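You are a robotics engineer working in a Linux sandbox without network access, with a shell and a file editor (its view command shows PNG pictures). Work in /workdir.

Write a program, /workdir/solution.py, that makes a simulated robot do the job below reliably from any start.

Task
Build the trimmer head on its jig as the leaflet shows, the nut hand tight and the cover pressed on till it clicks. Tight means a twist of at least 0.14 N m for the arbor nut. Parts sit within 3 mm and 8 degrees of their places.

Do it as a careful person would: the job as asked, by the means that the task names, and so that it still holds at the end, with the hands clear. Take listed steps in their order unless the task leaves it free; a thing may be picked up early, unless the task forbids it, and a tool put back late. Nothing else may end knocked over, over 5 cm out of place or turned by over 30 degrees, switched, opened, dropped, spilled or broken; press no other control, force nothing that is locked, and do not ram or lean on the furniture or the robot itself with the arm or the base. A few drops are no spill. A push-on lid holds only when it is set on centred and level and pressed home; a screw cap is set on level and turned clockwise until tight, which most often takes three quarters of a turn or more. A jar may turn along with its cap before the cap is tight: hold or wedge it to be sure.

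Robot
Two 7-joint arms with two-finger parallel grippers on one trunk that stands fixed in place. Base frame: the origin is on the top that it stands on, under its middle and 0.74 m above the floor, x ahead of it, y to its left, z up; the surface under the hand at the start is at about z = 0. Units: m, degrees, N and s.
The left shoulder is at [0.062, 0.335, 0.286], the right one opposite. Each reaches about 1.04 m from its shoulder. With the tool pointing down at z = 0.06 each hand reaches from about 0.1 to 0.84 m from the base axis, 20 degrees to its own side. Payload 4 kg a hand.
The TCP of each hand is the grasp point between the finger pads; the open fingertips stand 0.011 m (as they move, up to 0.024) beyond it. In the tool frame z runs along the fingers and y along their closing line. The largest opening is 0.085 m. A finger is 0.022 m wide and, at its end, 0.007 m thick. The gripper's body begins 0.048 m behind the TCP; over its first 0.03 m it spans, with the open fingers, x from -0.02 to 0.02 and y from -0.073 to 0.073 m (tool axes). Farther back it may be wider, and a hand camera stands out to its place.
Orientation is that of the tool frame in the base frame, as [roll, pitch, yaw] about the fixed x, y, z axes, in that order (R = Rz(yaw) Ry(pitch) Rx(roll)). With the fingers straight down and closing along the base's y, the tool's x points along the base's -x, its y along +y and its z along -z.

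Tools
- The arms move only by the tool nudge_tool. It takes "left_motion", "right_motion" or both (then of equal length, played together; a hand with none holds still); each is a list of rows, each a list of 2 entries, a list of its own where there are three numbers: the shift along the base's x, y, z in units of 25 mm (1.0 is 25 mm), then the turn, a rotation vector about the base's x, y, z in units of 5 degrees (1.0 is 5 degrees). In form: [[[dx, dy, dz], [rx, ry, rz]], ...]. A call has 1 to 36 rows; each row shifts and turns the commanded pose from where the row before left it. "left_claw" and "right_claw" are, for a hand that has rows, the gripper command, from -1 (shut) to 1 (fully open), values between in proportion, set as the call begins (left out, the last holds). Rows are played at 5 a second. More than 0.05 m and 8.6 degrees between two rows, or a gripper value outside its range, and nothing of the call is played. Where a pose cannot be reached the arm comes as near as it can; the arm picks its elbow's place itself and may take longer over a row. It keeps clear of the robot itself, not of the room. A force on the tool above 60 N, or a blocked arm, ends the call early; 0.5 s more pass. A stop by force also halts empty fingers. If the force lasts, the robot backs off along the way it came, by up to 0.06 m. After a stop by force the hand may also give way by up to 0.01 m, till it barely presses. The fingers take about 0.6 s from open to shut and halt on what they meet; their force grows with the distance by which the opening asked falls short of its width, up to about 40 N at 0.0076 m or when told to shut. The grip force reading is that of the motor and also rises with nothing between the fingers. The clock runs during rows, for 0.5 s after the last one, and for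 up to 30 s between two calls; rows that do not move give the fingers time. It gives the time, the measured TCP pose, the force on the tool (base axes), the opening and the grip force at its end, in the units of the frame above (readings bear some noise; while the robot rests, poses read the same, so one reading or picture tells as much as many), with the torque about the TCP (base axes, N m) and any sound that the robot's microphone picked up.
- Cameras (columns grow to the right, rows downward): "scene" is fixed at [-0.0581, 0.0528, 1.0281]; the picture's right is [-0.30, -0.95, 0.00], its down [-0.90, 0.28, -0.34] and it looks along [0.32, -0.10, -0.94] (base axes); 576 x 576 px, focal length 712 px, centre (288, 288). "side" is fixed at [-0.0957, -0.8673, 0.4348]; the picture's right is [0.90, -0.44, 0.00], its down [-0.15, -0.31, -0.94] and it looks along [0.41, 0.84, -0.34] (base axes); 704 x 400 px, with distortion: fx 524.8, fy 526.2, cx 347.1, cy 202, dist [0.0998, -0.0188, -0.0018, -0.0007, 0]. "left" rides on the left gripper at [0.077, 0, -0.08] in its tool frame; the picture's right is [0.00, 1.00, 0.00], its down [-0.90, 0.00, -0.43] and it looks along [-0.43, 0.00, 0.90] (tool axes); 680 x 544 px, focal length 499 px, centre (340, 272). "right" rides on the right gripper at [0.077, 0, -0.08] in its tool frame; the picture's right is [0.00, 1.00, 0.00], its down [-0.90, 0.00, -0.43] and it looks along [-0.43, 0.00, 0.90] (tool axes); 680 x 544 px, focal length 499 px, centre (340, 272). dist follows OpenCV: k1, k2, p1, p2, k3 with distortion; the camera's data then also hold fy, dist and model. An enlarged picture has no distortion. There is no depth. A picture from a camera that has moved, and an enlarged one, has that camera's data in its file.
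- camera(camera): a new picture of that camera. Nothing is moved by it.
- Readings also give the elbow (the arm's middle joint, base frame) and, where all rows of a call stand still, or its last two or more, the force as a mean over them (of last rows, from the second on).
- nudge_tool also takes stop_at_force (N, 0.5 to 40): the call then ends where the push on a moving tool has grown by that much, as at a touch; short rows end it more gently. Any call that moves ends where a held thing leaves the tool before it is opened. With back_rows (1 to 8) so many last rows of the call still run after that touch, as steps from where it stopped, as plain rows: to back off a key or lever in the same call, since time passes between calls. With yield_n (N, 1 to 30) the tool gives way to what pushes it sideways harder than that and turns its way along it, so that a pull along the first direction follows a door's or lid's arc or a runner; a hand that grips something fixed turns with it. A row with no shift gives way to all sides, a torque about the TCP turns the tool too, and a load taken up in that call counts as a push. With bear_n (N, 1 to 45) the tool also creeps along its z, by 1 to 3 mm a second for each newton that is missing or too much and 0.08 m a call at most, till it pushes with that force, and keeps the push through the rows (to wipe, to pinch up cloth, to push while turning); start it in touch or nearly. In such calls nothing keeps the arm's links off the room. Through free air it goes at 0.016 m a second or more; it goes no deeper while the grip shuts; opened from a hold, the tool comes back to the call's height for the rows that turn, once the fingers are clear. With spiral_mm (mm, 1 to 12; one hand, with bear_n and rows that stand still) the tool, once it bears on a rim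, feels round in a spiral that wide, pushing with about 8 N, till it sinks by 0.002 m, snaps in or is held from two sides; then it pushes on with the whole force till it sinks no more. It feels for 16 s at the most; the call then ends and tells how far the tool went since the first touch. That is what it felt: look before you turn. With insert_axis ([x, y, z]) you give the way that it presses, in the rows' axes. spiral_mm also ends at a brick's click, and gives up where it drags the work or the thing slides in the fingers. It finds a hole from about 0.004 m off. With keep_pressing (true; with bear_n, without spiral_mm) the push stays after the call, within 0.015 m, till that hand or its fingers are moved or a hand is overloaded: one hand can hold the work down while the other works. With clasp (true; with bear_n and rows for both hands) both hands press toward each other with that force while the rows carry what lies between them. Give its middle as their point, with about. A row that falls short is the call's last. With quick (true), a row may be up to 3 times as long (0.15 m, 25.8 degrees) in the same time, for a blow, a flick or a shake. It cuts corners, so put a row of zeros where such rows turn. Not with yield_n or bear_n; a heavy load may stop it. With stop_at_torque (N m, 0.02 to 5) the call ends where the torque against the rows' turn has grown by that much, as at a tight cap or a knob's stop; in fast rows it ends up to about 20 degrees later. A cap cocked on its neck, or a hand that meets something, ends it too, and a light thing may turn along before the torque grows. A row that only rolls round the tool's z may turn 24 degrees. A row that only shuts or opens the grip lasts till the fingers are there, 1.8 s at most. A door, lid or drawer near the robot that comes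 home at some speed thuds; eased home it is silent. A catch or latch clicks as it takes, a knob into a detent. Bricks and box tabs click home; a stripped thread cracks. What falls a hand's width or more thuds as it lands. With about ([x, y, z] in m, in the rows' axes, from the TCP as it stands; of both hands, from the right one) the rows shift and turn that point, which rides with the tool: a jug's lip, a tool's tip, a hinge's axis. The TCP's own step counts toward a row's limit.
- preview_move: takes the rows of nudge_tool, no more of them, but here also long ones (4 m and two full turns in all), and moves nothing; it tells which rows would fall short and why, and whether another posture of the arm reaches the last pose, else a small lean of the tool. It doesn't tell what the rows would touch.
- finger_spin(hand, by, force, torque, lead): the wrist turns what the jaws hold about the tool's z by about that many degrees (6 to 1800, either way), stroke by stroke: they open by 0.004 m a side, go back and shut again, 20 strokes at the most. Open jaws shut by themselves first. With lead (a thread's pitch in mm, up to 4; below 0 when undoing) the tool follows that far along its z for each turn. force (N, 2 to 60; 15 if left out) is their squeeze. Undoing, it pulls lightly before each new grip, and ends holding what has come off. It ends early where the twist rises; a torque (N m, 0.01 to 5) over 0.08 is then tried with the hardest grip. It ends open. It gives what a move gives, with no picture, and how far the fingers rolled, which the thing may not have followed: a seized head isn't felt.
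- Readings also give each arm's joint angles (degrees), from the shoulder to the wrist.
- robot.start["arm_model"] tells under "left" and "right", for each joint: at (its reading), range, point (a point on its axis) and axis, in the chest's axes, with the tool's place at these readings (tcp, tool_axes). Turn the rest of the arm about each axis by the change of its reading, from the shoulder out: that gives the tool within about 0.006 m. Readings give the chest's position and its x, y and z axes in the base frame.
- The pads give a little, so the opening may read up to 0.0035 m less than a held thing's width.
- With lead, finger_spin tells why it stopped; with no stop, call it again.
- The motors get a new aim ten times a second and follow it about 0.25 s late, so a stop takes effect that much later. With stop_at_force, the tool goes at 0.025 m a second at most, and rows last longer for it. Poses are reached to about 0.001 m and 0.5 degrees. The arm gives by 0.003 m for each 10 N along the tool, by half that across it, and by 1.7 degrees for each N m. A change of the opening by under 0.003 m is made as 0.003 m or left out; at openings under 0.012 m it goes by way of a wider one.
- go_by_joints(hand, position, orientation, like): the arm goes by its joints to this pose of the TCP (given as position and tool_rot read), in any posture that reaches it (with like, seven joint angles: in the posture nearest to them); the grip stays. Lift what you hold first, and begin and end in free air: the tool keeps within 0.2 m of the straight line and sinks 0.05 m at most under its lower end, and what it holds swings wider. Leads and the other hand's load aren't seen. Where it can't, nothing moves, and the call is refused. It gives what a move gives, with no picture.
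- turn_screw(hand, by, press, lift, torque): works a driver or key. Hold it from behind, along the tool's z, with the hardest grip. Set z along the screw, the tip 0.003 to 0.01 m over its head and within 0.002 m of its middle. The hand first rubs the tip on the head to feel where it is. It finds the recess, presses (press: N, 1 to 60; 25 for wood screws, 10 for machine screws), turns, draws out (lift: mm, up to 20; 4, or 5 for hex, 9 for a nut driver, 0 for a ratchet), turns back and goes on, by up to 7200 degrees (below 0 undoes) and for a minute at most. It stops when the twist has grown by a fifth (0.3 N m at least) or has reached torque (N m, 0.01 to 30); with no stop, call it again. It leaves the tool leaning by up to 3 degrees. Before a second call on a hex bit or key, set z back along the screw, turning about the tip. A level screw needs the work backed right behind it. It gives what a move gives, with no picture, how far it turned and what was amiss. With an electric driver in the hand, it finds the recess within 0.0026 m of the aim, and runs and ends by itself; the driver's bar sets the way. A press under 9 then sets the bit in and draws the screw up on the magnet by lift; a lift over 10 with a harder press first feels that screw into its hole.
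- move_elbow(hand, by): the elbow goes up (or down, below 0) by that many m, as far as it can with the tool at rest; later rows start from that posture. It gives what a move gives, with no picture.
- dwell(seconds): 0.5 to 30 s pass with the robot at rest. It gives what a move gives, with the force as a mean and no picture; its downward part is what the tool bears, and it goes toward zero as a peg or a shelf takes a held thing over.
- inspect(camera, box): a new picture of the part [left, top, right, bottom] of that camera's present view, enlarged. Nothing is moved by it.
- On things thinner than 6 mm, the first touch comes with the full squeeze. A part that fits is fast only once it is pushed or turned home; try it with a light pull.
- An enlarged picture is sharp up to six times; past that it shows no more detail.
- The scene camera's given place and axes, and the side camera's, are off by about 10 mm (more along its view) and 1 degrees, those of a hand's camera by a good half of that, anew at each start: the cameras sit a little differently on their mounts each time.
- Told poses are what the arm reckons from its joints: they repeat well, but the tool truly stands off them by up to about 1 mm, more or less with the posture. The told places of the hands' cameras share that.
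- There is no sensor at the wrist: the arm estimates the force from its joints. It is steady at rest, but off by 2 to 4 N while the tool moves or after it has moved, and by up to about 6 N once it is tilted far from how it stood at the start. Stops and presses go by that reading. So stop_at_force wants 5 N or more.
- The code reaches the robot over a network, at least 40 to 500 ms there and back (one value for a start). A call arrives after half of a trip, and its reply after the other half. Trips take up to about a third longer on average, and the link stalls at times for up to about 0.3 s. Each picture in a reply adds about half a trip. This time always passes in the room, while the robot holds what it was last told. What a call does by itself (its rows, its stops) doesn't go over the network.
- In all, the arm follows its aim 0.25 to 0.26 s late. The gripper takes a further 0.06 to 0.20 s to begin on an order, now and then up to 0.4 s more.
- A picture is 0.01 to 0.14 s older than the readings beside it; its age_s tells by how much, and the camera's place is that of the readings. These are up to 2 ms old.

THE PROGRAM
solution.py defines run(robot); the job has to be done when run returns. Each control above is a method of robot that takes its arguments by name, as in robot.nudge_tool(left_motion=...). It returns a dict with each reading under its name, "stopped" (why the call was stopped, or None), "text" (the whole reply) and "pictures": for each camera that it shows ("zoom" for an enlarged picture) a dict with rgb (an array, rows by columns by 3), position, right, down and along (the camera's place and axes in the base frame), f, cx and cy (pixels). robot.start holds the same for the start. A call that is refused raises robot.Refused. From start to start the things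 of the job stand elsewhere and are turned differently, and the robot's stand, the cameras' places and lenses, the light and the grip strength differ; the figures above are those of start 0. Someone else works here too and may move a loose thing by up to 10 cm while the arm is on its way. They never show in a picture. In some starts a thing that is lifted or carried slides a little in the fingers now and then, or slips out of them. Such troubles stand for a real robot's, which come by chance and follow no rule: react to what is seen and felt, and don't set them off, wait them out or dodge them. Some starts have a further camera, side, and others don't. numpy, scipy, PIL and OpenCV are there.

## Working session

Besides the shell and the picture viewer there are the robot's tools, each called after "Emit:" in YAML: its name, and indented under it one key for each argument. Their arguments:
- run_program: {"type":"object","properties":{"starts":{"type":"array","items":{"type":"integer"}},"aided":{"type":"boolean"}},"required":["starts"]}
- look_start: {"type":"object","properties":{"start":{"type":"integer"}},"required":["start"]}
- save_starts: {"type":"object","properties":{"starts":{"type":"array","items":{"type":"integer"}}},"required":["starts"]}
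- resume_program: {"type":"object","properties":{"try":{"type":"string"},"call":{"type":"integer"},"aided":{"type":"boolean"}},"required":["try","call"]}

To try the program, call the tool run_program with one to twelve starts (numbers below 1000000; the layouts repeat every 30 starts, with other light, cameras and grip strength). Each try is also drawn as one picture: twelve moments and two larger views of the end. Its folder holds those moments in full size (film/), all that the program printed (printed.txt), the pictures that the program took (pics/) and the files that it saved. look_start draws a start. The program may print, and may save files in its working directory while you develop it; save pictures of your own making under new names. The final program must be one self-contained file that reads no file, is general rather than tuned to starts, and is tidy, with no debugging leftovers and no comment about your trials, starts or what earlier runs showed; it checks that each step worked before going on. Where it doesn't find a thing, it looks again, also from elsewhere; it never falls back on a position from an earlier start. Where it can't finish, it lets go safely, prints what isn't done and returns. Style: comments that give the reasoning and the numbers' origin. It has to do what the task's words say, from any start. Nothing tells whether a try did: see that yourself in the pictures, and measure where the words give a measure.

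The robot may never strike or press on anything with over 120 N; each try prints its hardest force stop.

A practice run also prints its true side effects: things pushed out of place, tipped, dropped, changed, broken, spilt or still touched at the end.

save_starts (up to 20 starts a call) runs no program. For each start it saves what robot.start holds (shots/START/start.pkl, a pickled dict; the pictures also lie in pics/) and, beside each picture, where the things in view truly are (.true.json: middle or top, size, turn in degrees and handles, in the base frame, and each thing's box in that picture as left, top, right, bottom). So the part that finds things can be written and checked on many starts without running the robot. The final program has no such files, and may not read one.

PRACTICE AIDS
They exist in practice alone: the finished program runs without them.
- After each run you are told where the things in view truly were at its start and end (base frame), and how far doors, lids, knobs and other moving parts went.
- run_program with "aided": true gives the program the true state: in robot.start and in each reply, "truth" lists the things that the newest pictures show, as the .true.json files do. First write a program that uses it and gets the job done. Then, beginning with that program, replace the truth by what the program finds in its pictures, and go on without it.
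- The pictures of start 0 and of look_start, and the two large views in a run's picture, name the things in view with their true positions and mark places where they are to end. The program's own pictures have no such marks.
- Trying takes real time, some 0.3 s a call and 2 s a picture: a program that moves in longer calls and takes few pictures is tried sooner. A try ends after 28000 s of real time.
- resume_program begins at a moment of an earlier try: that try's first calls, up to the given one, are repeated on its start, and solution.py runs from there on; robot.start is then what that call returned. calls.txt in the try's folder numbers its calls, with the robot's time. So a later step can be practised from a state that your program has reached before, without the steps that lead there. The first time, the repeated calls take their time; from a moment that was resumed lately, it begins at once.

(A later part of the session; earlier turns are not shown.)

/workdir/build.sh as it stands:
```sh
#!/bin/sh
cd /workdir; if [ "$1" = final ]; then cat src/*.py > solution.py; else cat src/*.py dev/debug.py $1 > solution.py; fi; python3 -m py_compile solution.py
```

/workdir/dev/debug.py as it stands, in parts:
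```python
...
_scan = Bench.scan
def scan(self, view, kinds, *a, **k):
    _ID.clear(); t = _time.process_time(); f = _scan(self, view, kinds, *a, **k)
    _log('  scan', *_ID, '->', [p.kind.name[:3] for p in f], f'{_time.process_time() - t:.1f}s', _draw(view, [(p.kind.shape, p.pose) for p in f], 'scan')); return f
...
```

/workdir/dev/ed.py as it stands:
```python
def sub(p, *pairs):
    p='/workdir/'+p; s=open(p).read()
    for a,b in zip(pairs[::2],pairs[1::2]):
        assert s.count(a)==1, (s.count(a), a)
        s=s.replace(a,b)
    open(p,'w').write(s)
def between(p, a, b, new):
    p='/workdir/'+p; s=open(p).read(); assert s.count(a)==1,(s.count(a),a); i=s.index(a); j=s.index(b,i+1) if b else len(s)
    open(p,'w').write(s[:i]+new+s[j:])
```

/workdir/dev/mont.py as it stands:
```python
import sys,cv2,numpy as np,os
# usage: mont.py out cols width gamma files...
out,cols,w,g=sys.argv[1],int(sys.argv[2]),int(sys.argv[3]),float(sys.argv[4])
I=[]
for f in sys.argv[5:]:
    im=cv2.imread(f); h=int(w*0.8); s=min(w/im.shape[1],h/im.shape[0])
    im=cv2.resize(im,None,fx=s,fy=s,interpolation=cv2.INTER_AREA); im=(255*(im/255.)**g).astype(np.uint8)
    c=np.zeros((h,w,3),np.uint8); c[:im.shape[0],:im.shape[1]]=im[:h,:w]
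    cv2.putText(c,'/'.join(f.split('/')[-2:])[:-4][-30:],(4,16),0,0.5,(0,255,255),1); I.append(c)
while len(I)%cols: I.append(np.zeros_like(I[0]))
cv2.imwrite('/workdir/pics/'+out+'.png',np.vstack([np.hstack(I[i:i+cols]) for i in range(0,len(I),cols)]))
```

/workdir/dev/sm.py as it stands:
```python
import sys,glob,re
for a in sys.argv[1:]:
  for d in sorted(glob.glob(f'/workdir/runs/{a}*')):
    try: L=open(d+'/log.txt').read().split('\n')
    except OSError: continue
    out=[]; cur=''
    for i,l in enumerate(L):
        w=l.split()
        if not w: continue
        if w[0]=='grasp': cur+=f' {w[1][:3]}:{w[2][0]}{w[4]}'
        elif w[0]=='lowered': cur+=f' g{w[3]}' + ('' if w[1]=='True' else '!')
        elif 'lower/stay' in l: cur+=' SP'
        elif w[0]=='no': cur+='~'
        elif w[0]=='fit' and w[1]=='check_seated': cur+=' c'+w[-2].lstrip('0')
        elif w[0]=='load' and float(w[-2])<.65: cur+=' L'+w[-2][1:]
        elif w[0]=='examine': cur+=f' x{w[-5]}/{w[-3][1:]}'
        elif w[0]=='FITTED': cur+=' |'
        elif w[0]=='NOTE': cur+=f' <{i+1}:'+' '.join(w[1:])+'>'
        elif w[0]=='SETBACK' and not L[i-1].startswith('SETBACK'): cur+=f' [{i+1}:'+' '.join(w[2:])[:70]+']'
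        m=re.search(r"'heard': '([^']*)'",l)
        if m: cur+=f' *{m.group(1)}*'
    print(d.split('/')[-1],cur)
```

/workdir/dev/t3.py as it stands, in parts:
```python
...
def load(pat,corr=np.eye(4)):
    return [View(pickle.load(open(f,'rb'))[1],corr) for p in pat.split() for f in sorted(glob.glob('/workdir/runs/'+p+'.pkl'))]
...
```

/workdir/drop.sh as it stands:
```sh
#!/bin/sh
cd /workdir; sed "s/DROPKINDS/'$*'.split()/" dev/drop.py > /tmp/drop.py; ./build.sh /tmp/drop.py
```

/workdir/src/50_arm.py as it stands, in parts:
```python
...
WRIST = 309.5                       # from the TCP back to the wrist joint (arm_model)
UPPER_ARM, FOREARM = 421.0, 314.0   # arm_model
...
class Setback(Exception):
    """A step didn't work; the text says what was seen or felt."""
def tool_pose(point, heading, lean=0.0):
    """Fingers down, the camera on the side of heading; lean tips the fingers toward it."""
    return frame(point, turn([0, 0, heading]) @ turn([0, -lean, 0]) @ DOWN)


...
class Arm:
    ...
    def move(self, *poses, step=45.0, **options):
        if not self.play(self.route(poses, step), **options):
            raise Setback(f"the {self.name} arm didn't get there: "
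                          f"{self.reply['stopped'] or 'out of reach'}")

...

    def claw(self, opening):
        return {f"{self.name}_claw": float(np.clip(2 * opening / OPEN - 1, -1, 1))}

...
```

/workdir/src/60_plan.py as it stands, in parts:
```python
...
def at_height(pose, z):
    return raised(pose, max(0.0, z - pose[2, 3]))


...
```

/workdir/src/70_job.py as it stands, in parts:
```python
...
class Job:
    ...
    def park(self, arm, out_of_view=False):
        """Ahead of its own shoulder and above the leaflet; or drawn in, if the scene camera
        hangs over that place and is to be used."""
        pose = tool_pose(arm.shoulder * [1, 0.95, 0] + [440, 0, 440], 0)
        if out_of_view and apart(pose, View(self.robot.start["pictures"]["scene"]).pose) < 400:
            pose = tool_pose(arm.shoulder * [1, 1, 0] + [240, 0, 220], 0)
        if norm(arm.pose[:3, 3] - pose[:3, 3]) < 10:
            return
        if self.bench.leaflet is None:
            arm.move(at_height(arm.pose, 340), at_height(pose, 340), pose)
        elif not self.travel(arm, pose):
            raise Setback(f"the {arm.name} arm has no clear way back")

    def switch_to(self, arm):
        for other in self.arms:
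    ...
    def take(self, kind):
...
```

```bash
cd /workdir && sed -i 's/def scan(self, view, kinds, \*a/def scan(self, view, *a/; s/_scan(self, view, kinds, \*a/_scan(self, view, *a/' dev/debug.py; cut -c1-250 runs/026_start16/log.txt | awk '!/no way/ || NR%5==0' | head -30; python3 dev/mont.py a 3 560 1 runs/026_start16/d0*.jpg runs/026_start16/film/11*.png
```

```text
. l 0.0 __init__/__init__ [458.5 291.1 291.9] h180 t0 F [0. 0. 0.] w85.3
. r 0.0 __init__/__init__ [ 435.7 -147.2 354.1] h180 t0 F [0. 0. 0.] w85.3
. l 5.8 park/move [504.5 310.1 439.3] h-0 t0 F [ 2. -3. 0.] w85.3
. r 11.4 park/move [ 500. -319.5 439.2] h-0 t0 F [ 1. -1. 2.] w85.3
no way l 1 [364. -24. 140.] h-169 t0 left hand would fall short: row 8, 9 (row 8: joint 1 at its end (1 is at the shoulder); short by 0.029 m and 10.0 degrees; another posture of the arm reaches the last pose)
no way l 4 [364. -24. 140.] h-169 t0 left hand would fall short: row 6, 7, 8, 9, 10, 11, 12, 13, 14, 15, 16, 17, 18, 19 (row 6: joint 1 at its end (1 is at the shoulder); short by 0.013 m and 2.0 degrees; another posture of the arm reaches the last p
. l 17.7 travel/move [362.5 3. 124.9] h-89 t15 F [ 0. -2. 1.] w85.3
no way l 3 [407. -32. 184.] h-9 t15 left hand would fall short: row 4, 5, 6, 7, 8 (row 4: joint 1 at its end (1 is at the shoulder); short by 0.004 m and 8.0 degrees; another posture of the arm reaches the last pose)
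no way l 2 [407. -32. 184.] h-9 t15 left hand would fall short: row 2, 3, 4, 5, 6 (row 2: joint 1 at its end (1 is at the shoulder); short by 0.006 m and 5.0 degrees; another posture of the arm reaches the last pose)
no way l 3 [364. -24. 140.] h71 t0 left hand would fall short: row 7, 8, 9, 10, 11, 12, 13 (row 7: joint 1 at its end (1 is at the shoulder); short by 0.002 m and 11.0 degrees; another posture of the arm reaches the last pose)
no way l 1 [343. -37. 158.] h31 t10 left hand would fall short: row 3, 4, 5, 6, 7, 8 (row 3: joint 1 at its end (1 is at the shoulder); short by 0.008 m and 16.0 degrees; another posture of the arm reaches the last pose)
no way l 4 [343. -37. 158.] h31 t10 left hand would fall short: row 3, 4, 5, 6, 7, 8, 9, 10 (row 3: joint 1 at its end (1 is at the shoulder); short by 0.002 m and 4.0 degrees; another posture of the arm reaches the last pose)
no way l 3 [364. -24. 180.] h-49 t0 left hand would fall short: row 4, 5, 6 (row 4: joint 1 at its end (1 is at the shoulder); short by 0.005 m and 7.0 degrees; another posture of the arm reaches the last pose)
no way l 4 [364. -24. 180.] h-49 t0 left hand would fall short: row 7, 8, 9, 10, 11 (row 7: joint 1 at its end (1 is at the shoulder); short by 0.005 m and 16.0 degrees; another posture of the arm reaches the last pose)
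SETBACK calibrate the left camera doesn't make out the jig[ WARN:0@0.007] global loadsave.cpp:275 findDecoder imread_('runs/026_start16/d0*.jpg'): can't open/read file: check file path/integrity
Traceback (most recent call last):
  File "/workdir/dev/mont.py", line 6, in <module>
    im=cv2.imread(f); h=int(w*0.8); s=min(w/im.shape[1],h/im.shape[0])
                                            ^^^^^^^^
AttributeError: 'NoneType' object has no attribute 'shape'
```

View /workdir/pics/a.png

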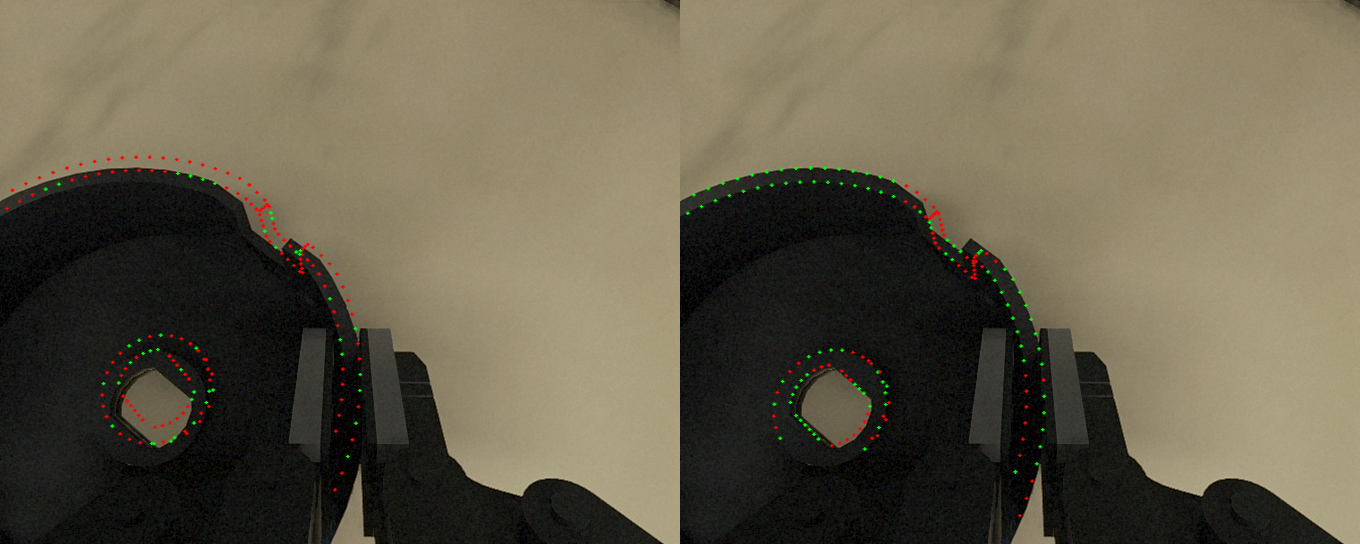

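```bash
cd /workdir && cat > /tmp/t.py <<'E'
import pickle,numpy as np
np.set_printoptions(precision=0,suppress=True,linewidth=200)
for s in range(30):
    d=pickle.load(open(f'shots/{s}/start.pkl','rb'))
    if s==0:
        for n in ('left','right'):
            m=d['arm_model'][n]; print({k:np.round(v,3).tolist() for k,v in m.items()})
    print(s,np.array(d['left_joint angles']).round().astype(int),np.array(d['right_joint angles']).round().astype(int),(1000*np.array(d['left_elbow'])).astype(int),(1000*np.array(d['right_elbow'])).astype(int))
E
python3 /tmp/t.py; head -12 runs/026_start16/calls.txt | cut -c1-200
```

```text
1 5.8 s nudge_tool
2 11.4 s nudge_tool
3 11.6 s camera
4 13.0 s preview_move
5 13.1 s preview_move
6 13.2 s preview_move
7 13.4 s preview_move
8 13.5 s preview_move
9 13.7 s preview_move
10 13.8 s preview_move
11 13.9 s preview_move
12 14.2 s preview_moveTraceback (most recent call last):
  File "/tmp/t.py", line 7, in <module>
    m=d['arm_model'][n]; print({k:np.round(v,3).tolist() for k,v in m.items()})
                                  ~~~~~~~~^^^^^
    return _wrapfunc(a, 'round', decimals=decimals, out=out)
    return _wrapit(obj, method, *args, **kwds)
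    result = getattr(arr, method)(*args, **kwds)
numpy._core._exceptions._UFuncOutputCastingError: Cannot cast ufunc 'multiply' output from dtype('float64') to dtype('bool') with casting rule 'same_kind'
```

```bash
cd /workdir && sed -i 's/{k:np.round(v,3).tolist() for k,v in m.items()}/m/' /tmp/t.py && python3 /tmp/t.py
```

```text
{'at': [18.42, 9.23, -21.34, 86.38, 3.33, 85.08, 140.34], 'range': [[-175.0, 175.0], [-126.0, 126.0], [-175.0, 175.0], [2.0, 145.0], [-175.0, 175.0], [-117.0, 117.0], [-175.0, 175.0]], 'point': [[0.06, 0.33, -0.1283], [0.0617, 0.3351, 0.0], [0.0957, 0.3305, 0.2077], [0.1237, 0.3149, 0.4157], [0.2791, 0.1771, 0.398], [0.3601, 0.1094, 0.3888], [0.3598, 0.1093, 0.2214]], 'axis': [[0.0, 0.0, -1.0], [0.316, 0.9487, 0.0], [0.1521, -0.0507, 0.9871], [0.6351, 0.7702, -0.0583], [0.7654, -0.6377, -0.0867], [0.6401, 0.7683, -0.0006], [-0.0011, 0.0002, -1.0]], 'slides': [False, False, False, False, False, False, False], 'tcp': [0.3597, 0.1093, 0.0793], 'tool_axes': [[-1.0, 0.0024, 0.0011], [0.0024, 1.0, 0.0002], [-0.0011, 0.0002, -1.0]]}
{'at': [-22.32, 18.59, -60.21, 85.6, 16.12, 85.04, 142.02], 'range': [[-175.0, 175.0], [-126.0, 126.0], [-175.0, 175.0], [2.0, 145.0], [-175.0, 175.0], [-117.0, 117.0], [-175.0, 175.0]], 'point': [[0.06, -0.33, -0.1283], [0.058, -0.335, 0.0], [0.1176, -0.3663, 0.1994], [0.176, -0.3869, 0.4006], [0.336, -0.2542, 0.3846], [0.4191, -0.1891, 0.3756], [0.4192, -0.1889, 0.2082]], 'axis': [[0.0, 0.0, 1.0], [0.3797, 0.9251, 0.0], [-0.2949, 0.121, -0.9478], [-0.5723, 0.772, 0.2766], [-0.7855, -0.6129, 0.0851], [-0.6152, 0.7884, 0.0], [-0.001, -0.0008, 1.0]], 'slides': [False, False, False, False, False, False, False], 'tcp': [0.4193, -0.1888, 0.0661], 'tool_axes': [[-1.0, 0.0003, -0.001], [0.0003, 1.0, 0.0008], [0.001, 0.0008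, -1.0]]}
0 [ 18   9 -21  86   3  85 140] [-22  19 -60  86  16  85 142] [124 314 702] [ 176 -387  685]
1 [-29  37 -73  86  35  83 135] [ 21  23 -18  74   7  85 142] [272 459 626] [ 213 -276  673]
2 [-52  25 -79  86  24  89 153] [ -2  20 -40  86  12  79 142] [156 471 670] [ 197 -342  684]
3 [ 16  36 -25  61  14  86 142] [  26   30   58   79  -25   85 -150] [296 269 629] [ 255 -241  648]
4 [ 30  30 -19  55   9  96 134] [  42   27   83  103  -28   75 -132] [246 227 649] [ 213 -209  658]
5 [-30  19 -67  89  18  84 142] [ -8  19 -44  89  14  77 142] [169 402 686] [ 192 -355  685]
6 [  8  24 -34  82  13  78 138] [-44  35 -85  89  35  88 139] [224 313 673] [ 221 -505  633]
7 [ -4  17 -39  83  11  84 145] [-13  17 -47  89  12  80 145] [179 343 688] [ 171 -364  689]
8 [-13  12 -40  95   8  76 153] [ -1  20 -40  85  13  79 141] [141 356 698] [ 204 -338  680]
9 [  15   18   29   80   -9   85 -166] [ 34  16 -11  88   3  77 136] [188 302 686] [ 159 -271  691]
10 [-35  28 -83  90  28  87 130] [-15  16 -48  86  12  84 146] [212 448 660] [ 162 -365  693]
11 [   2   11   30   96   -6   74 -151] [ 39  18  -5  87   2  75 135] [143 332 698] [ 163 -253  686]
12 [  24   25   54   85  -20   80 -149] [ 34  15 -10  83   2  82 136] [231 263 663] [ 151 -275  693]
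13 [ 30  24  -8  63   4  92 142] [  48   24   74   94  -23   80 -151] [212 248 669] [ 184 -207  668]
14 [-34  26 -67  82  24  87 149] [  0  21 -38  87  13  77 141] [205 440 664] [ 204 -336  681]
15 [ -1  15 -32  86   8  81 149] [-33  33 -73  85  32  85 140] [163 338 693] [ 244 -462  641]
16 [133 -47  80  95  46  94 127] [  3  17 -32  80   9  85 145] [274 544 576] [ 181 -331  689]
17 [ -5  20 -42  92  14  72 141] [-30  29 -64  86  26  82 145] [201 350 682] [ 227 -438  657]
18 [-16  28 -49  81  21  81 147] [ -1  20 -38  88  12  77 142] [240 390 661] [ 200 -337  681]
19 [ -5  11 -30  88   5  83 155] [-10  17 -45  89  12  78 144] [133 342 699] [ 179 -359  689]
20 [ 21  23 -19  68   7  90 141] [-42  18 -77  88  17  88 145] [213 275 674] [ 143 -418  688]
21 [  1  15 -31  80   8  87 148] [-11  14 -40  93   9  77 150] [166 335 693] [ 156 -356  695]
22 [ 35  28  -6  57   3  95 140] [120 -28  74  96  27  92 133] [226 219 655] [ 166 -494  658]
23 [  12   32   51   77  -24   82 -142] [ 12  26 -30  83  13  75 137] [281 290 641] [ 235 -297  667]
24 [  28   19   51   94  -15   74 -155] [ 25  12 -17  86   3  83 138] [186 271 682] [ 137 -300  698]
25 [-21  22 -42  91  15  73 157] [ 25  10 -15  86   3  84 140] [201 390 678] [ 128 -304  700]
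26 [-10  13 -39  86   8  84 151] [  5  22 -35  83  12  79 140] [148 352 697] [ 212 -323  677]
27 [  3  16 -30  84   8  82 147] [ -7  21 -44  91  15  74 141] [176 329 689] [ 202 -355  680]
28 [-38  26 -67  89  24  81 150] [ 41  16  -2  76   1  88 137] [197 450 665] [ 149 -258  691]
29 [ -6  13 -34  90   8  79 151] [-10  19 -45  92  14  75 142] [152 345 695] [ 190 -360  685]
```

```bash
cd /workdir && cat > /tmp/x.py <<'E'

def run(robot):
    job = Job(robot)
    for arm in job.arms:
        def show(w): print(w, arm.reply['time_s'], np.round(arm.reply[arm.name + '_joint angles']), np.round(arm.reply[arm.name + '_elbow'], 3) * 1000, arm.pose[:3, 3], arm.force, arm.reply['stopped'])
        home = tool_pose(arm.shoulder + [FOREARM, 0, UPPER_ARM - WRIST], 0)
        arm.move(at_height(arm.pose, 340), home); show('home')
        arm.take(robot.move_elbow(hand=arm.name, by=0.2)); show('elbow')
        arm.take(robot.go_by_joints(hand=arm.name, position=arm.reply[arm.name + '_position'], orientation=arm.reply[arm.name + '_tool_rot'], like=[0, 0, 0, 90, 0, 90, 0])); show('joints')
        job.park(arm); show('park')
E
./build.sh /tmp/x.py
```

```text
(no output)
```

Emit:
run_program:
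  starts: [16]
  aided: true

```text
start 16: the program ran to its end; ended at 23 s after 8 calls; force stops 0; side effects: none; picture: runs/027_start16/film.png
truly, at the start (base frame, m): head housing middle [0.366, 0.267, 0.018], turned 52.0 degrees; line eyelet middle [0.402, 0.1, 0.008], turned 159.0 degrees; line eyelet middle [0.259, -0.011, 0.008], turned 16.0 degrees; head spring middle [0.206, -0.019, 0.012], turned 126.0 degrees; wound spool middle [0.35, -0.224, 0.018], turned -31.0 degrees; bump knob middle [0.181, -0.229, 0.014], turned 9.0 degrees; arbor nut middle [0.23, 0.11, 0.008], turned -6.0 degrees; head cover middle [0.531, -0.251, 0.01], turned -81.0 degrees; leaflet middle [0.635, 0.12, 0.133], turned -85.0 degrees
truly, at the end (base frame, m): head housing middle [0.366, 0.267, 0.018], turned 52.0 degrees; line eyelet middle [0.402, 0.1, 0.008], turned 159.0 degrees; line eyelet middle [0.259, -0.011, 0.008], turned 16.0 degrees; head spring middle [0.206, -0.019, 0.012], turned 126.0 degrees; wound spool middle [0.35, -0.224, 0.018], turned -31.0 degrees; bump knob middle [0.181, -0.229, 0.014], turned 9.0 degrees; arbor nut middle [0.23, 0.11, 0.008], turned -6.0 degrees; head cover middle [0.531, -0.251, 0.01], turned -81.0 degrees; leaflet middle [0.635, 0.12, 0.133], turned -85.0 degrees
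home 5.6 [101.   5. 110.  91.  -4.  90.   8.] [ 65. 286. 705.] [377.9 325.8 397.5] [ 2.4 -3.1  0.5] None
elbow 6.6 [101.   5. 110.  91.  -4.  90.   8.] [ 65. 287. 705.] [378.  325.7 397.2] [ 2.  -2.9  0.5] None
joints 12.2 [32. -0. 31. 90.  0. 90. -1.] [ 64. 335. 707.] [377.8 325.7 397.5] [ 2.7 -1.8 -0.1] None
park 13.8 [ 22.  20.  33.  60. -11. 103.   7.] [198. 281. 680.] [504.  310.2 439.1] [ 0.5 -2.7  1.2] None
home 19.4 [-7.  0. -5. 90. -0. 90.  1.] [  59. -335.  707.] [ 373.1 -335.5  398.2] [-0.7 -0.2  0.8] None
elbow 20.3 [-7.  0. -5. 90. -0. 90.  1.] [  59. -335.  707.] [ 373.3 -335.2  397.9] [-0.8 -0.1  0.9] None
joints 21.4 [-7.  0. -5. 90. -0. 90.  1.] [  59. -335.  707.] [ 373.3 -335.2  398. ] [-0.9 -0.1  0.9] None
park 23.1 [  2.  18.   1.  60.  -0. 102.  -1.] [ 193. -331.  685.] [ 500.2 -318.3  439.4] [-1.2 -1.3  0.8] None
```

```bash
cd /workdir && cat > /tmp/e.py <<'E'
exec(open('dev/ed.py').read())
sub('src/50_arm.py','''    def claw(self''','''    def unwind(self):
        """Leave a posture with the shoulder turned about, in which its joint soon meets its end.
        With the upper arm upright, that takes no sweep of the elbow or the hand."""
        if abs(self.reply[f"{self.name}_joint angles"][0]) > 70:
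            here = self.pose
            self.move(tool_pose(self.shoulder + [FOREARM, 0, UPPER_ARM - WRIST], 0))
            self.take(self.robot.go_by_joints(
                hand=self.name, position=self.reply[f"{self.name}_position"],
                orientation=self.reply[f"{self.name}_tool_rot"], like=[0, 0, 0, 90, 0, 90, 0]))
            self.move(here)

    def claw(self''')
sub('src/70_job.py','''            raise Setback(f"the {arm.name} arm has no clear way back")
''','''            raise Setback(f"the {arm.name} arm has no clear way back")
        arm.unwind()
''')
E
python3 /tmp/e.py; ./drop.sh nut eyelet spring spool knob cover
```

```text
(no output)
```

Emit:
run_program:
  starts: [16,17]

```text
start 16: the program ran to its end; ended at 173 s after 106 calls; force stops 0; side effects: none; picture: runs/028_start16/film.png
truly, at the start (base frame, m): head housing middle [0.366, 0.267, 0.018], turned 52.0 degrees; line eyelet middle [0.402, 0.1, 0.008], turned 159.0 degrees; line eyelet middle [0.259, -0.011, 0.008], turned 16.0 degrees; head spring middle [0.206, -0.019, 0.012], turned 126.0 degrees; wound spool middle [0.35, -0.224, 0.018], turned -31.0 degrees; bump knob middle [0.181, -0.229, 0.014], turned 9.0 degrees; arbor nut middle [0.23, 0.11, 0.008], turned -6.0 degrees; head cover middle [0.531, -0.251, 0.01], turned -81.0 degrees; leaflet middle [0.635, 0.12, 0.133], turned -85.0 degrees
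truly, at the end (base frame, m): head housing middle [0.366, 0.267, 0.018], turned 52.0 degrees; line eyelet middle [0.402, 0.1, 0.008], turned 159.0 degrees; line eyelet middle [0.259, -0.011, 0.008], turned 16.0 degrees; head spring middle [0.206, -0.019, 0.012], turned 126.0 degrees; wound spool middle [0.35, -0.224, 0.018], turned -31.0 degrees; bump knob middle [0.181, -0.229, 0.014], turned 9.0 degrees; arbor nut middle [0.23, 0.11, 0.008], turned -6.0 degrees; head cover middle [0.531, -0.251, 0.01], turned -81.0 degrees; leaflet middle [0.635, 0.12, 0.133], turned -85.0 degrees
Trying again: no hand can get at the housing.
Trying again: no hand can get at the housing.
Trying again: no hand can get at the housing.
Trying again: no hand can get at the housing.
Stopped, as the housing couldn't be fitted. Not fitted: housing, nut, eyelet, eyelet, spring, spool, knob, cover.

start 17: the program ran to its end; ended at 1240 s after 624 calls; force stops 0; side effects: none; picture: runs/028_start17/film.png
truly, at the start (base frame, m): head housing middle [0.372, 0.132, 0.018], turned -164.0 degrees; line eyelet middle [0.357, -0.257, 0.008], turned -11.0 degrees; line eyelet middle [0.27, 0.06, 0.008], turned -99.0 degrees; head spring middle [0.162, -0.006, 0.012], turned -115.0 degrees; wound spool middle [0.165, -0.126, 0.018], turned 109.0 degrees; bump knob middle [0.18, -0.354, 0.014], turned 114.0 degrees; arbor nut middle [0.313, -0.222, 0.008], turned -175.0 degrees; head cover middle [0.336, -0.404, 0.01], turned -63.0 degrees; leaflet middle [0.641, -0.014, 0.133], turned -88.0 degrees
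truly, at the end (base frame, m): head housing middle [0.355, -0.05, 0.063], turned -89.0 degrees; line eyelet middle [0.355, -0.098, 0.073], turned 91.0 degrees; line eyelet middle [0.354, -0.002, 0.073], turned -89.0 degrees; head spring middle [0.162, -0.006, 0.012], turned -115.0 degrees; wound spool middle [0.165, -0.126, 0.018], turned 109.0 degrees; bump knob middle [0.18, -0.354, 0.014], turned 114.0 degrees; arbor nut middle [0.355, -0.05, 0.061], turned 177.0 degrees; head cover middle [0.336, -0.404, 0.01], turned -63.0 degrees; leaflet middle [0.641, -0.014, 0.133], turned -88.0 degrees
Trying again: dropped.
Trying again: dropped.
Trying again: dropped.
Trying again: the eyelet is never where it was last seen.
Trying again: the eyelet is never where it was last seen.
Trying again: the eyelet is never where it was last seen.
Stopped, as the eyelet couldn't be fitted. Not fitted: eyelet, spring, spool, knob, cover.
```

```bash
cd /workdir; python3 dev/sm.py 028
```

```text
028_start16  x69/.44 x95/.45 x91/.35 x99/.55 [34:no hand can get at the housing] x98/.58 [42:no hand can get at the housing] x96/.60 [50:no hand can get at the housing] x117/.56 [58:no hand can get at the housing]
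028_start17  hou:r4 g-0.0 c.85 | nut:l7 <51:DROP nut [ 1. 0. 90.]> [54:dropped] x100/.44 x84/.56 x70/.56 x109/.60 x101/.32 x89/.47 x0/.92 nut:r23 x92/.38 x93/.50 x1/.92 nut:r8 g7.2 c1.00 | eye:l8 <131:DROP eye [-40. 77. 76.]> [134:dropped] x1/.70 eye:l10 SP g-0.0 c.92 | eye:r108 eye:r8 <193:DROP eye [-0. 48. 96.]> [196:dropped]~ x37/.45 x2/.82 eye:r25 x180/.97 eye:r23 x72/.21 x180/.97 eye:r23 x179/.89 eye:r24 x0/.77 eye:r23 x9/.65 x180/.83 eye:r23 x71/.24 x1/.90 eye:r23 x179/.93 eye:r24 [269:the eyelet is never where it was last seen] x1/.88 eye:r23 x179/.94 eye:r23 x180/.93 eye:r23 x180/.84 eye:r23 x179/.91 eye:r24 x179/.96 eye:r24 x77/.59 x180/.86 eye:r23 x10/.65 x180/.85 eye:r23 [334:the eyelet is never where it was last seen] x74/.40 x1/.92 eye:r23 x15/.57 x0/.83 eye:r23 x0/.88 eye:r23 x8/.61 x180/.93 eye:r23 x1/.89 eye:r23 x0/.85 eye:r23 x179/.79 x1/.86 eye:r24 x180/.82 eye:r23 [405:the eyelet is never where it was last seen]
```

```bash
cd /workdir && sed -n 14,36p runs/028_start16/log.txt | cut -c1-230; echo; sed -n 48,100p runs/028_start17/log.txt | grep -v '^\.' | cut -c1-200;  sed -n 190,215p runs/028_start17/log.txt | grep -v '^\.' | cut -c1-200; python3 dev/mont.py a 3 560 1 runs/028_start16/d00[1-3]*.jpg
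```

```text
. r 44.4 travel/move [354.3 0.7 139.3] h-71 t0 F [-1. -1. 2.] w85.3
. r 48.2 travel/move [327.1 -4. 127. ] h9 t15 F [-0. -0. 0.] w85.3
. r 52.0 travel/move [356.3 43.5 184.4] h89 t15 F [ 1. -0. 0.] w85.3
. r 55.6 travel/move [354.7 0.7 139.5] h169 t0 F [-1. -1. 1.] w85.3
cal right [-4.4 -2.9 -4.2 0.2 0.1 -0.8] [355.2 0.3 0. 0. 0. 1. ]
. r 61.2 travel/move [ 499.6 -318.5 440.8] h-0 t0 F [-1. -0. -0.] w85.3
scan nut(233,109)0.86 eye(260,-11)0.57 spr(207,-18)0.64 spo(351,-225)0.90 kno(182,-229)0.92 cov(532,-253)0.75 -> ['kno', 'spo', 'cov', 'nut', 'spr', 'eye'] 1.4s #1
. r 67.5 travel/move [326.2 -13.6 160.2] h60 t0 F [-0. -0. 2.] w85.3
. r 70.8 travel/move [325.5 -13.7 160.1] h-30 t0 F [-0. -0. 1.] w85.3
examine housing [325.8 -13.1 26.8] -> [307.3 13.3 -3.4] tilt 69 5s 0.44 #2 #3
. r 78.8 travel/move [377.7 -14.5 160.4] h60 t0 F [-1. -0. 1.] w85.3
. r 82.2 travel/move [376.6 -14.8 159. ] h-30 t0 F [ 1. -2. 1.] w85.3
examine housing [377. -15.1 26.6] -> [400. 1.7 -14. ] tilt 95 5s 0.45 #4 #5
. r 91.1 travel/move [414.6 282.3 140.3] h60 t20 F [-1. -1. 1.] w85.3
. r 96.2 travel/move [398.5 299.3 140.1] h-150 t20 F [-1. -2. 1.] w85.3
examine housing [438. 321.8 15.7] -> [380.1 302.7 -41.9] tilt 91 5s 0.35 #6 #7
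. r 106.9 travel/move [354.4 -0.4 180.9] h60 t0 F [-0. -0. 1.] w85.3
. r 108.2 travel/move [354.7 29.5 159.1] h60 t0 F [-0. -1. 0.] w85.3
. r 111.7 travel/move [354.6 29.6 161.6] h-29 t0 F [ 1. -1. 1.] w85.3
examine housing [354.6 29.2 27.5] -> [347.3 40. -32.3] tilt 99 5s 0.55 #8 #9
SETBACK stand_off no hand can get at the housing
SETBACK add no hand can get at the housing
. r 119.1 set_jaws/stay [354.6 29.7 161.6] h-30 t0 F [ 1. -1. 1.] w85.3

load [ -0.9 0. -28.4 -0.4 0.3 119.8] 0.86 #9
NOTE DROP nut [ 1. 0. 90.]
SETBACK add dropped
examine nut [ 207.7 -126.1 6.7] -> [ 214.8 -127.5 16. ] tilt 100 5s 0.44 #10 #11
examine nut [367.8 -9.2 82.5] -> [371.1 1.5 57.3] tilt 84 5s 0.56 #12 #13
examine nut [318.1 -26. 87.4] -> [308.6 -42.7 71.4] tilt 70 4s 0.56 #14 #15
examine nut [ 235. -710.1 2. ] -> [ 227.5 -712. -1.7] tilt 109 5s 0.60 #16 #17
examine nut [ 379. -342.7 114.5] -> [ 382.4 -358.2 81.9] tilt 101 5s 0.32 #18 #19
examine nut [162.9 -6. 28.4] -> [154.5 -5.6 11.6] tilt 89 5s 0.47 #20 #21
examine nut [357.9 -50.1 73.6] -> [354.9 -50.2 68. ] tilt 0 5s 0.92 #22 #23
grasp nut right cost 23 open 35 width 19 fits [ 0. 0. 28.2]
scan eye(357,-258)0.60 -> ['eye'] 0.6s #24
examine nut [ 178.7 -121.5 31.9] -> [ 165.1 -120.7 26.9] tilt 92 5s 0.38 #25 #26
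examine nut [182. -2. 10.] -> [168.4 -3.3 22.6] tilt 93 5s 0.50 #27 #28
examine nut [366.1 -45.6 60.6] -> [355.1 -49.8 68.9] tilt 1 5s 0.92 #29 #30
grasp nut right cost 8 open 35 width 19 fits [ 0. 0. 28.2]
scan eye(357,-257)0.64 nut(355,-50)0.92 -> ['nut', 'eye'] 0.5s #31
fit take nut [355.1 -50.4 60.2 0.1 0. 28.4] 0.96 #32
load [ 0.1 -0.1 -29.5 -0.3 0.2 -0.2] 0.93 #52
NOTE DROP eye [-0. 48. 96.]
SETBACK add dropped
no way r 1 [-164. -384. 68.] h180 t20 right hand would fall short: row 7, 8, 9, 10, 11, 12 (row 7: joint 4 at its end (1 is at the shoulder); short by 0.037 m and 6.0 degrees; another posture of the a
examine eyelet [-140. -384. 2.2] -> [-123.1 -374.4 2.1] tilt 37 12s 0.45 #53 #54
examine eyelet [355.2 4.9 85.2] -> [354.2 -2.2 72.6] tilt 2 12s 0.82 #55 #56
grasp eyelet right cost 25 open 23 width 7.1 fits [ 0. -0. 29.3]
scan spr(164,-7)0.59 -> ['spr'] 0.3s #57
examine eyelet [356.9 0.5 88.6] -> [354.7 -2.2 73.2] tilt 180 11s 0.97 #58 #59
```

View /workdir/pics/a.png

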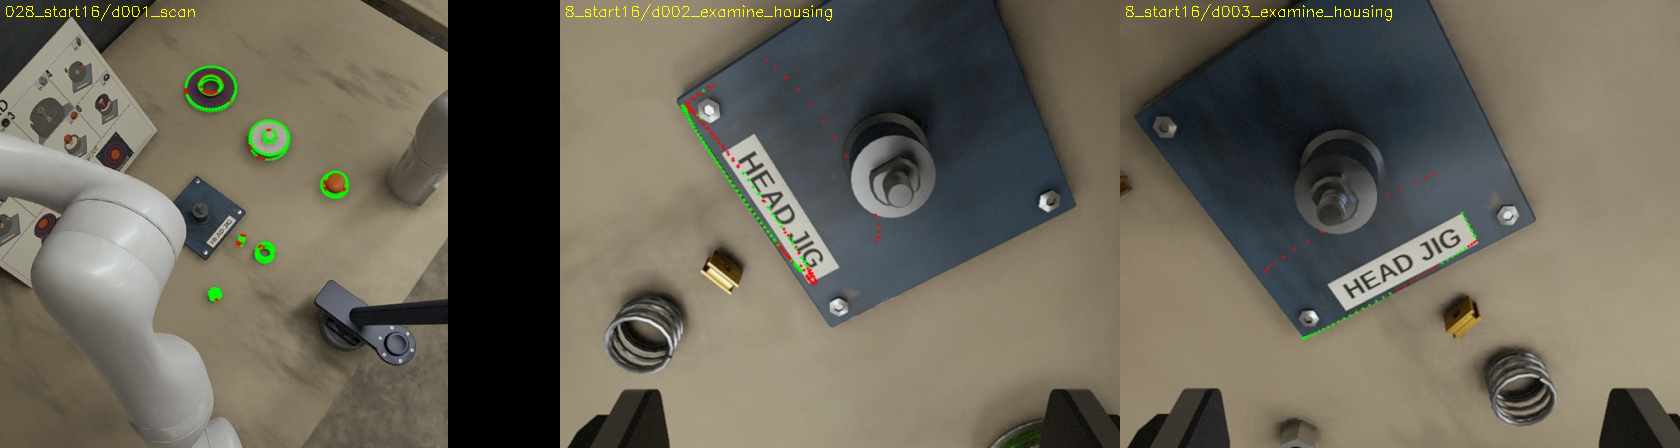

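```bash
cd /workdir && grep "^examine eye" runs/028_start17/log.txt | awk '$(NF-2)<0.72' | cut -c1-120; f=$(grep "^examine eye" runs/028_start17/log.txt | awk '$(NF-2)<0.72 {printf "runs/028_start17/d%03d* runs/028_start17/d%03d* \n", substr($(NF-1),2), substr($NF,2)}' | sed -n '1p;3,4p;6p'); python3 dev/mont.py a 4 420 1 $f
```

```text
examine eyelet [313.4 29. 6.2] -> [314.8 27. 7.6] tilt 1 11s 0.70 #39 #40
examine eyelet [-140. -384. 2.2] -> [-123.1 -374.4 2.1] tilt 37 12s 0.45 #53 #54
examine eyelet [357.3 -92.1 87.5] -> [ 350.9 -101.1 68.9] tilt 72 11s 0.21 #61 #62
examine eyelet [358.3 -93.2 86. ] -> [355.9 -99.5 71.5] tilt 9 12s 0.65 #72 #73
examine eyelet [357.1 -91.9 87.5] -> [ 350.9 -100.8 69.9] tilt 71 11s 0.24 #77 #78
examine eyelet [355.6 -92. 87.4] -> [ 354.8 -100. 72.1] tilt 77 12s 0.59 #103 #104
examine eyelet [357.2 -92.1 87.6] -> [356.1 -99.5 71.8] tilt 10 12s 0.65 #108 #109
examine eyelet [358.3 -93.2 86. ] -> [ 351.5 -100.7 70.5] tilt 74 12s 0.40 #113 #114
examine eyelet [355.6 -93.8 87.3] -> [ 355.8 -100.4 71.6] tilt 15 12s 0.57 #118 #119
examine eyelet [357. -93.8 87.4] -> [355.6 -98.7 73.3] tilt 8 13s 0.61 #126 #127
```

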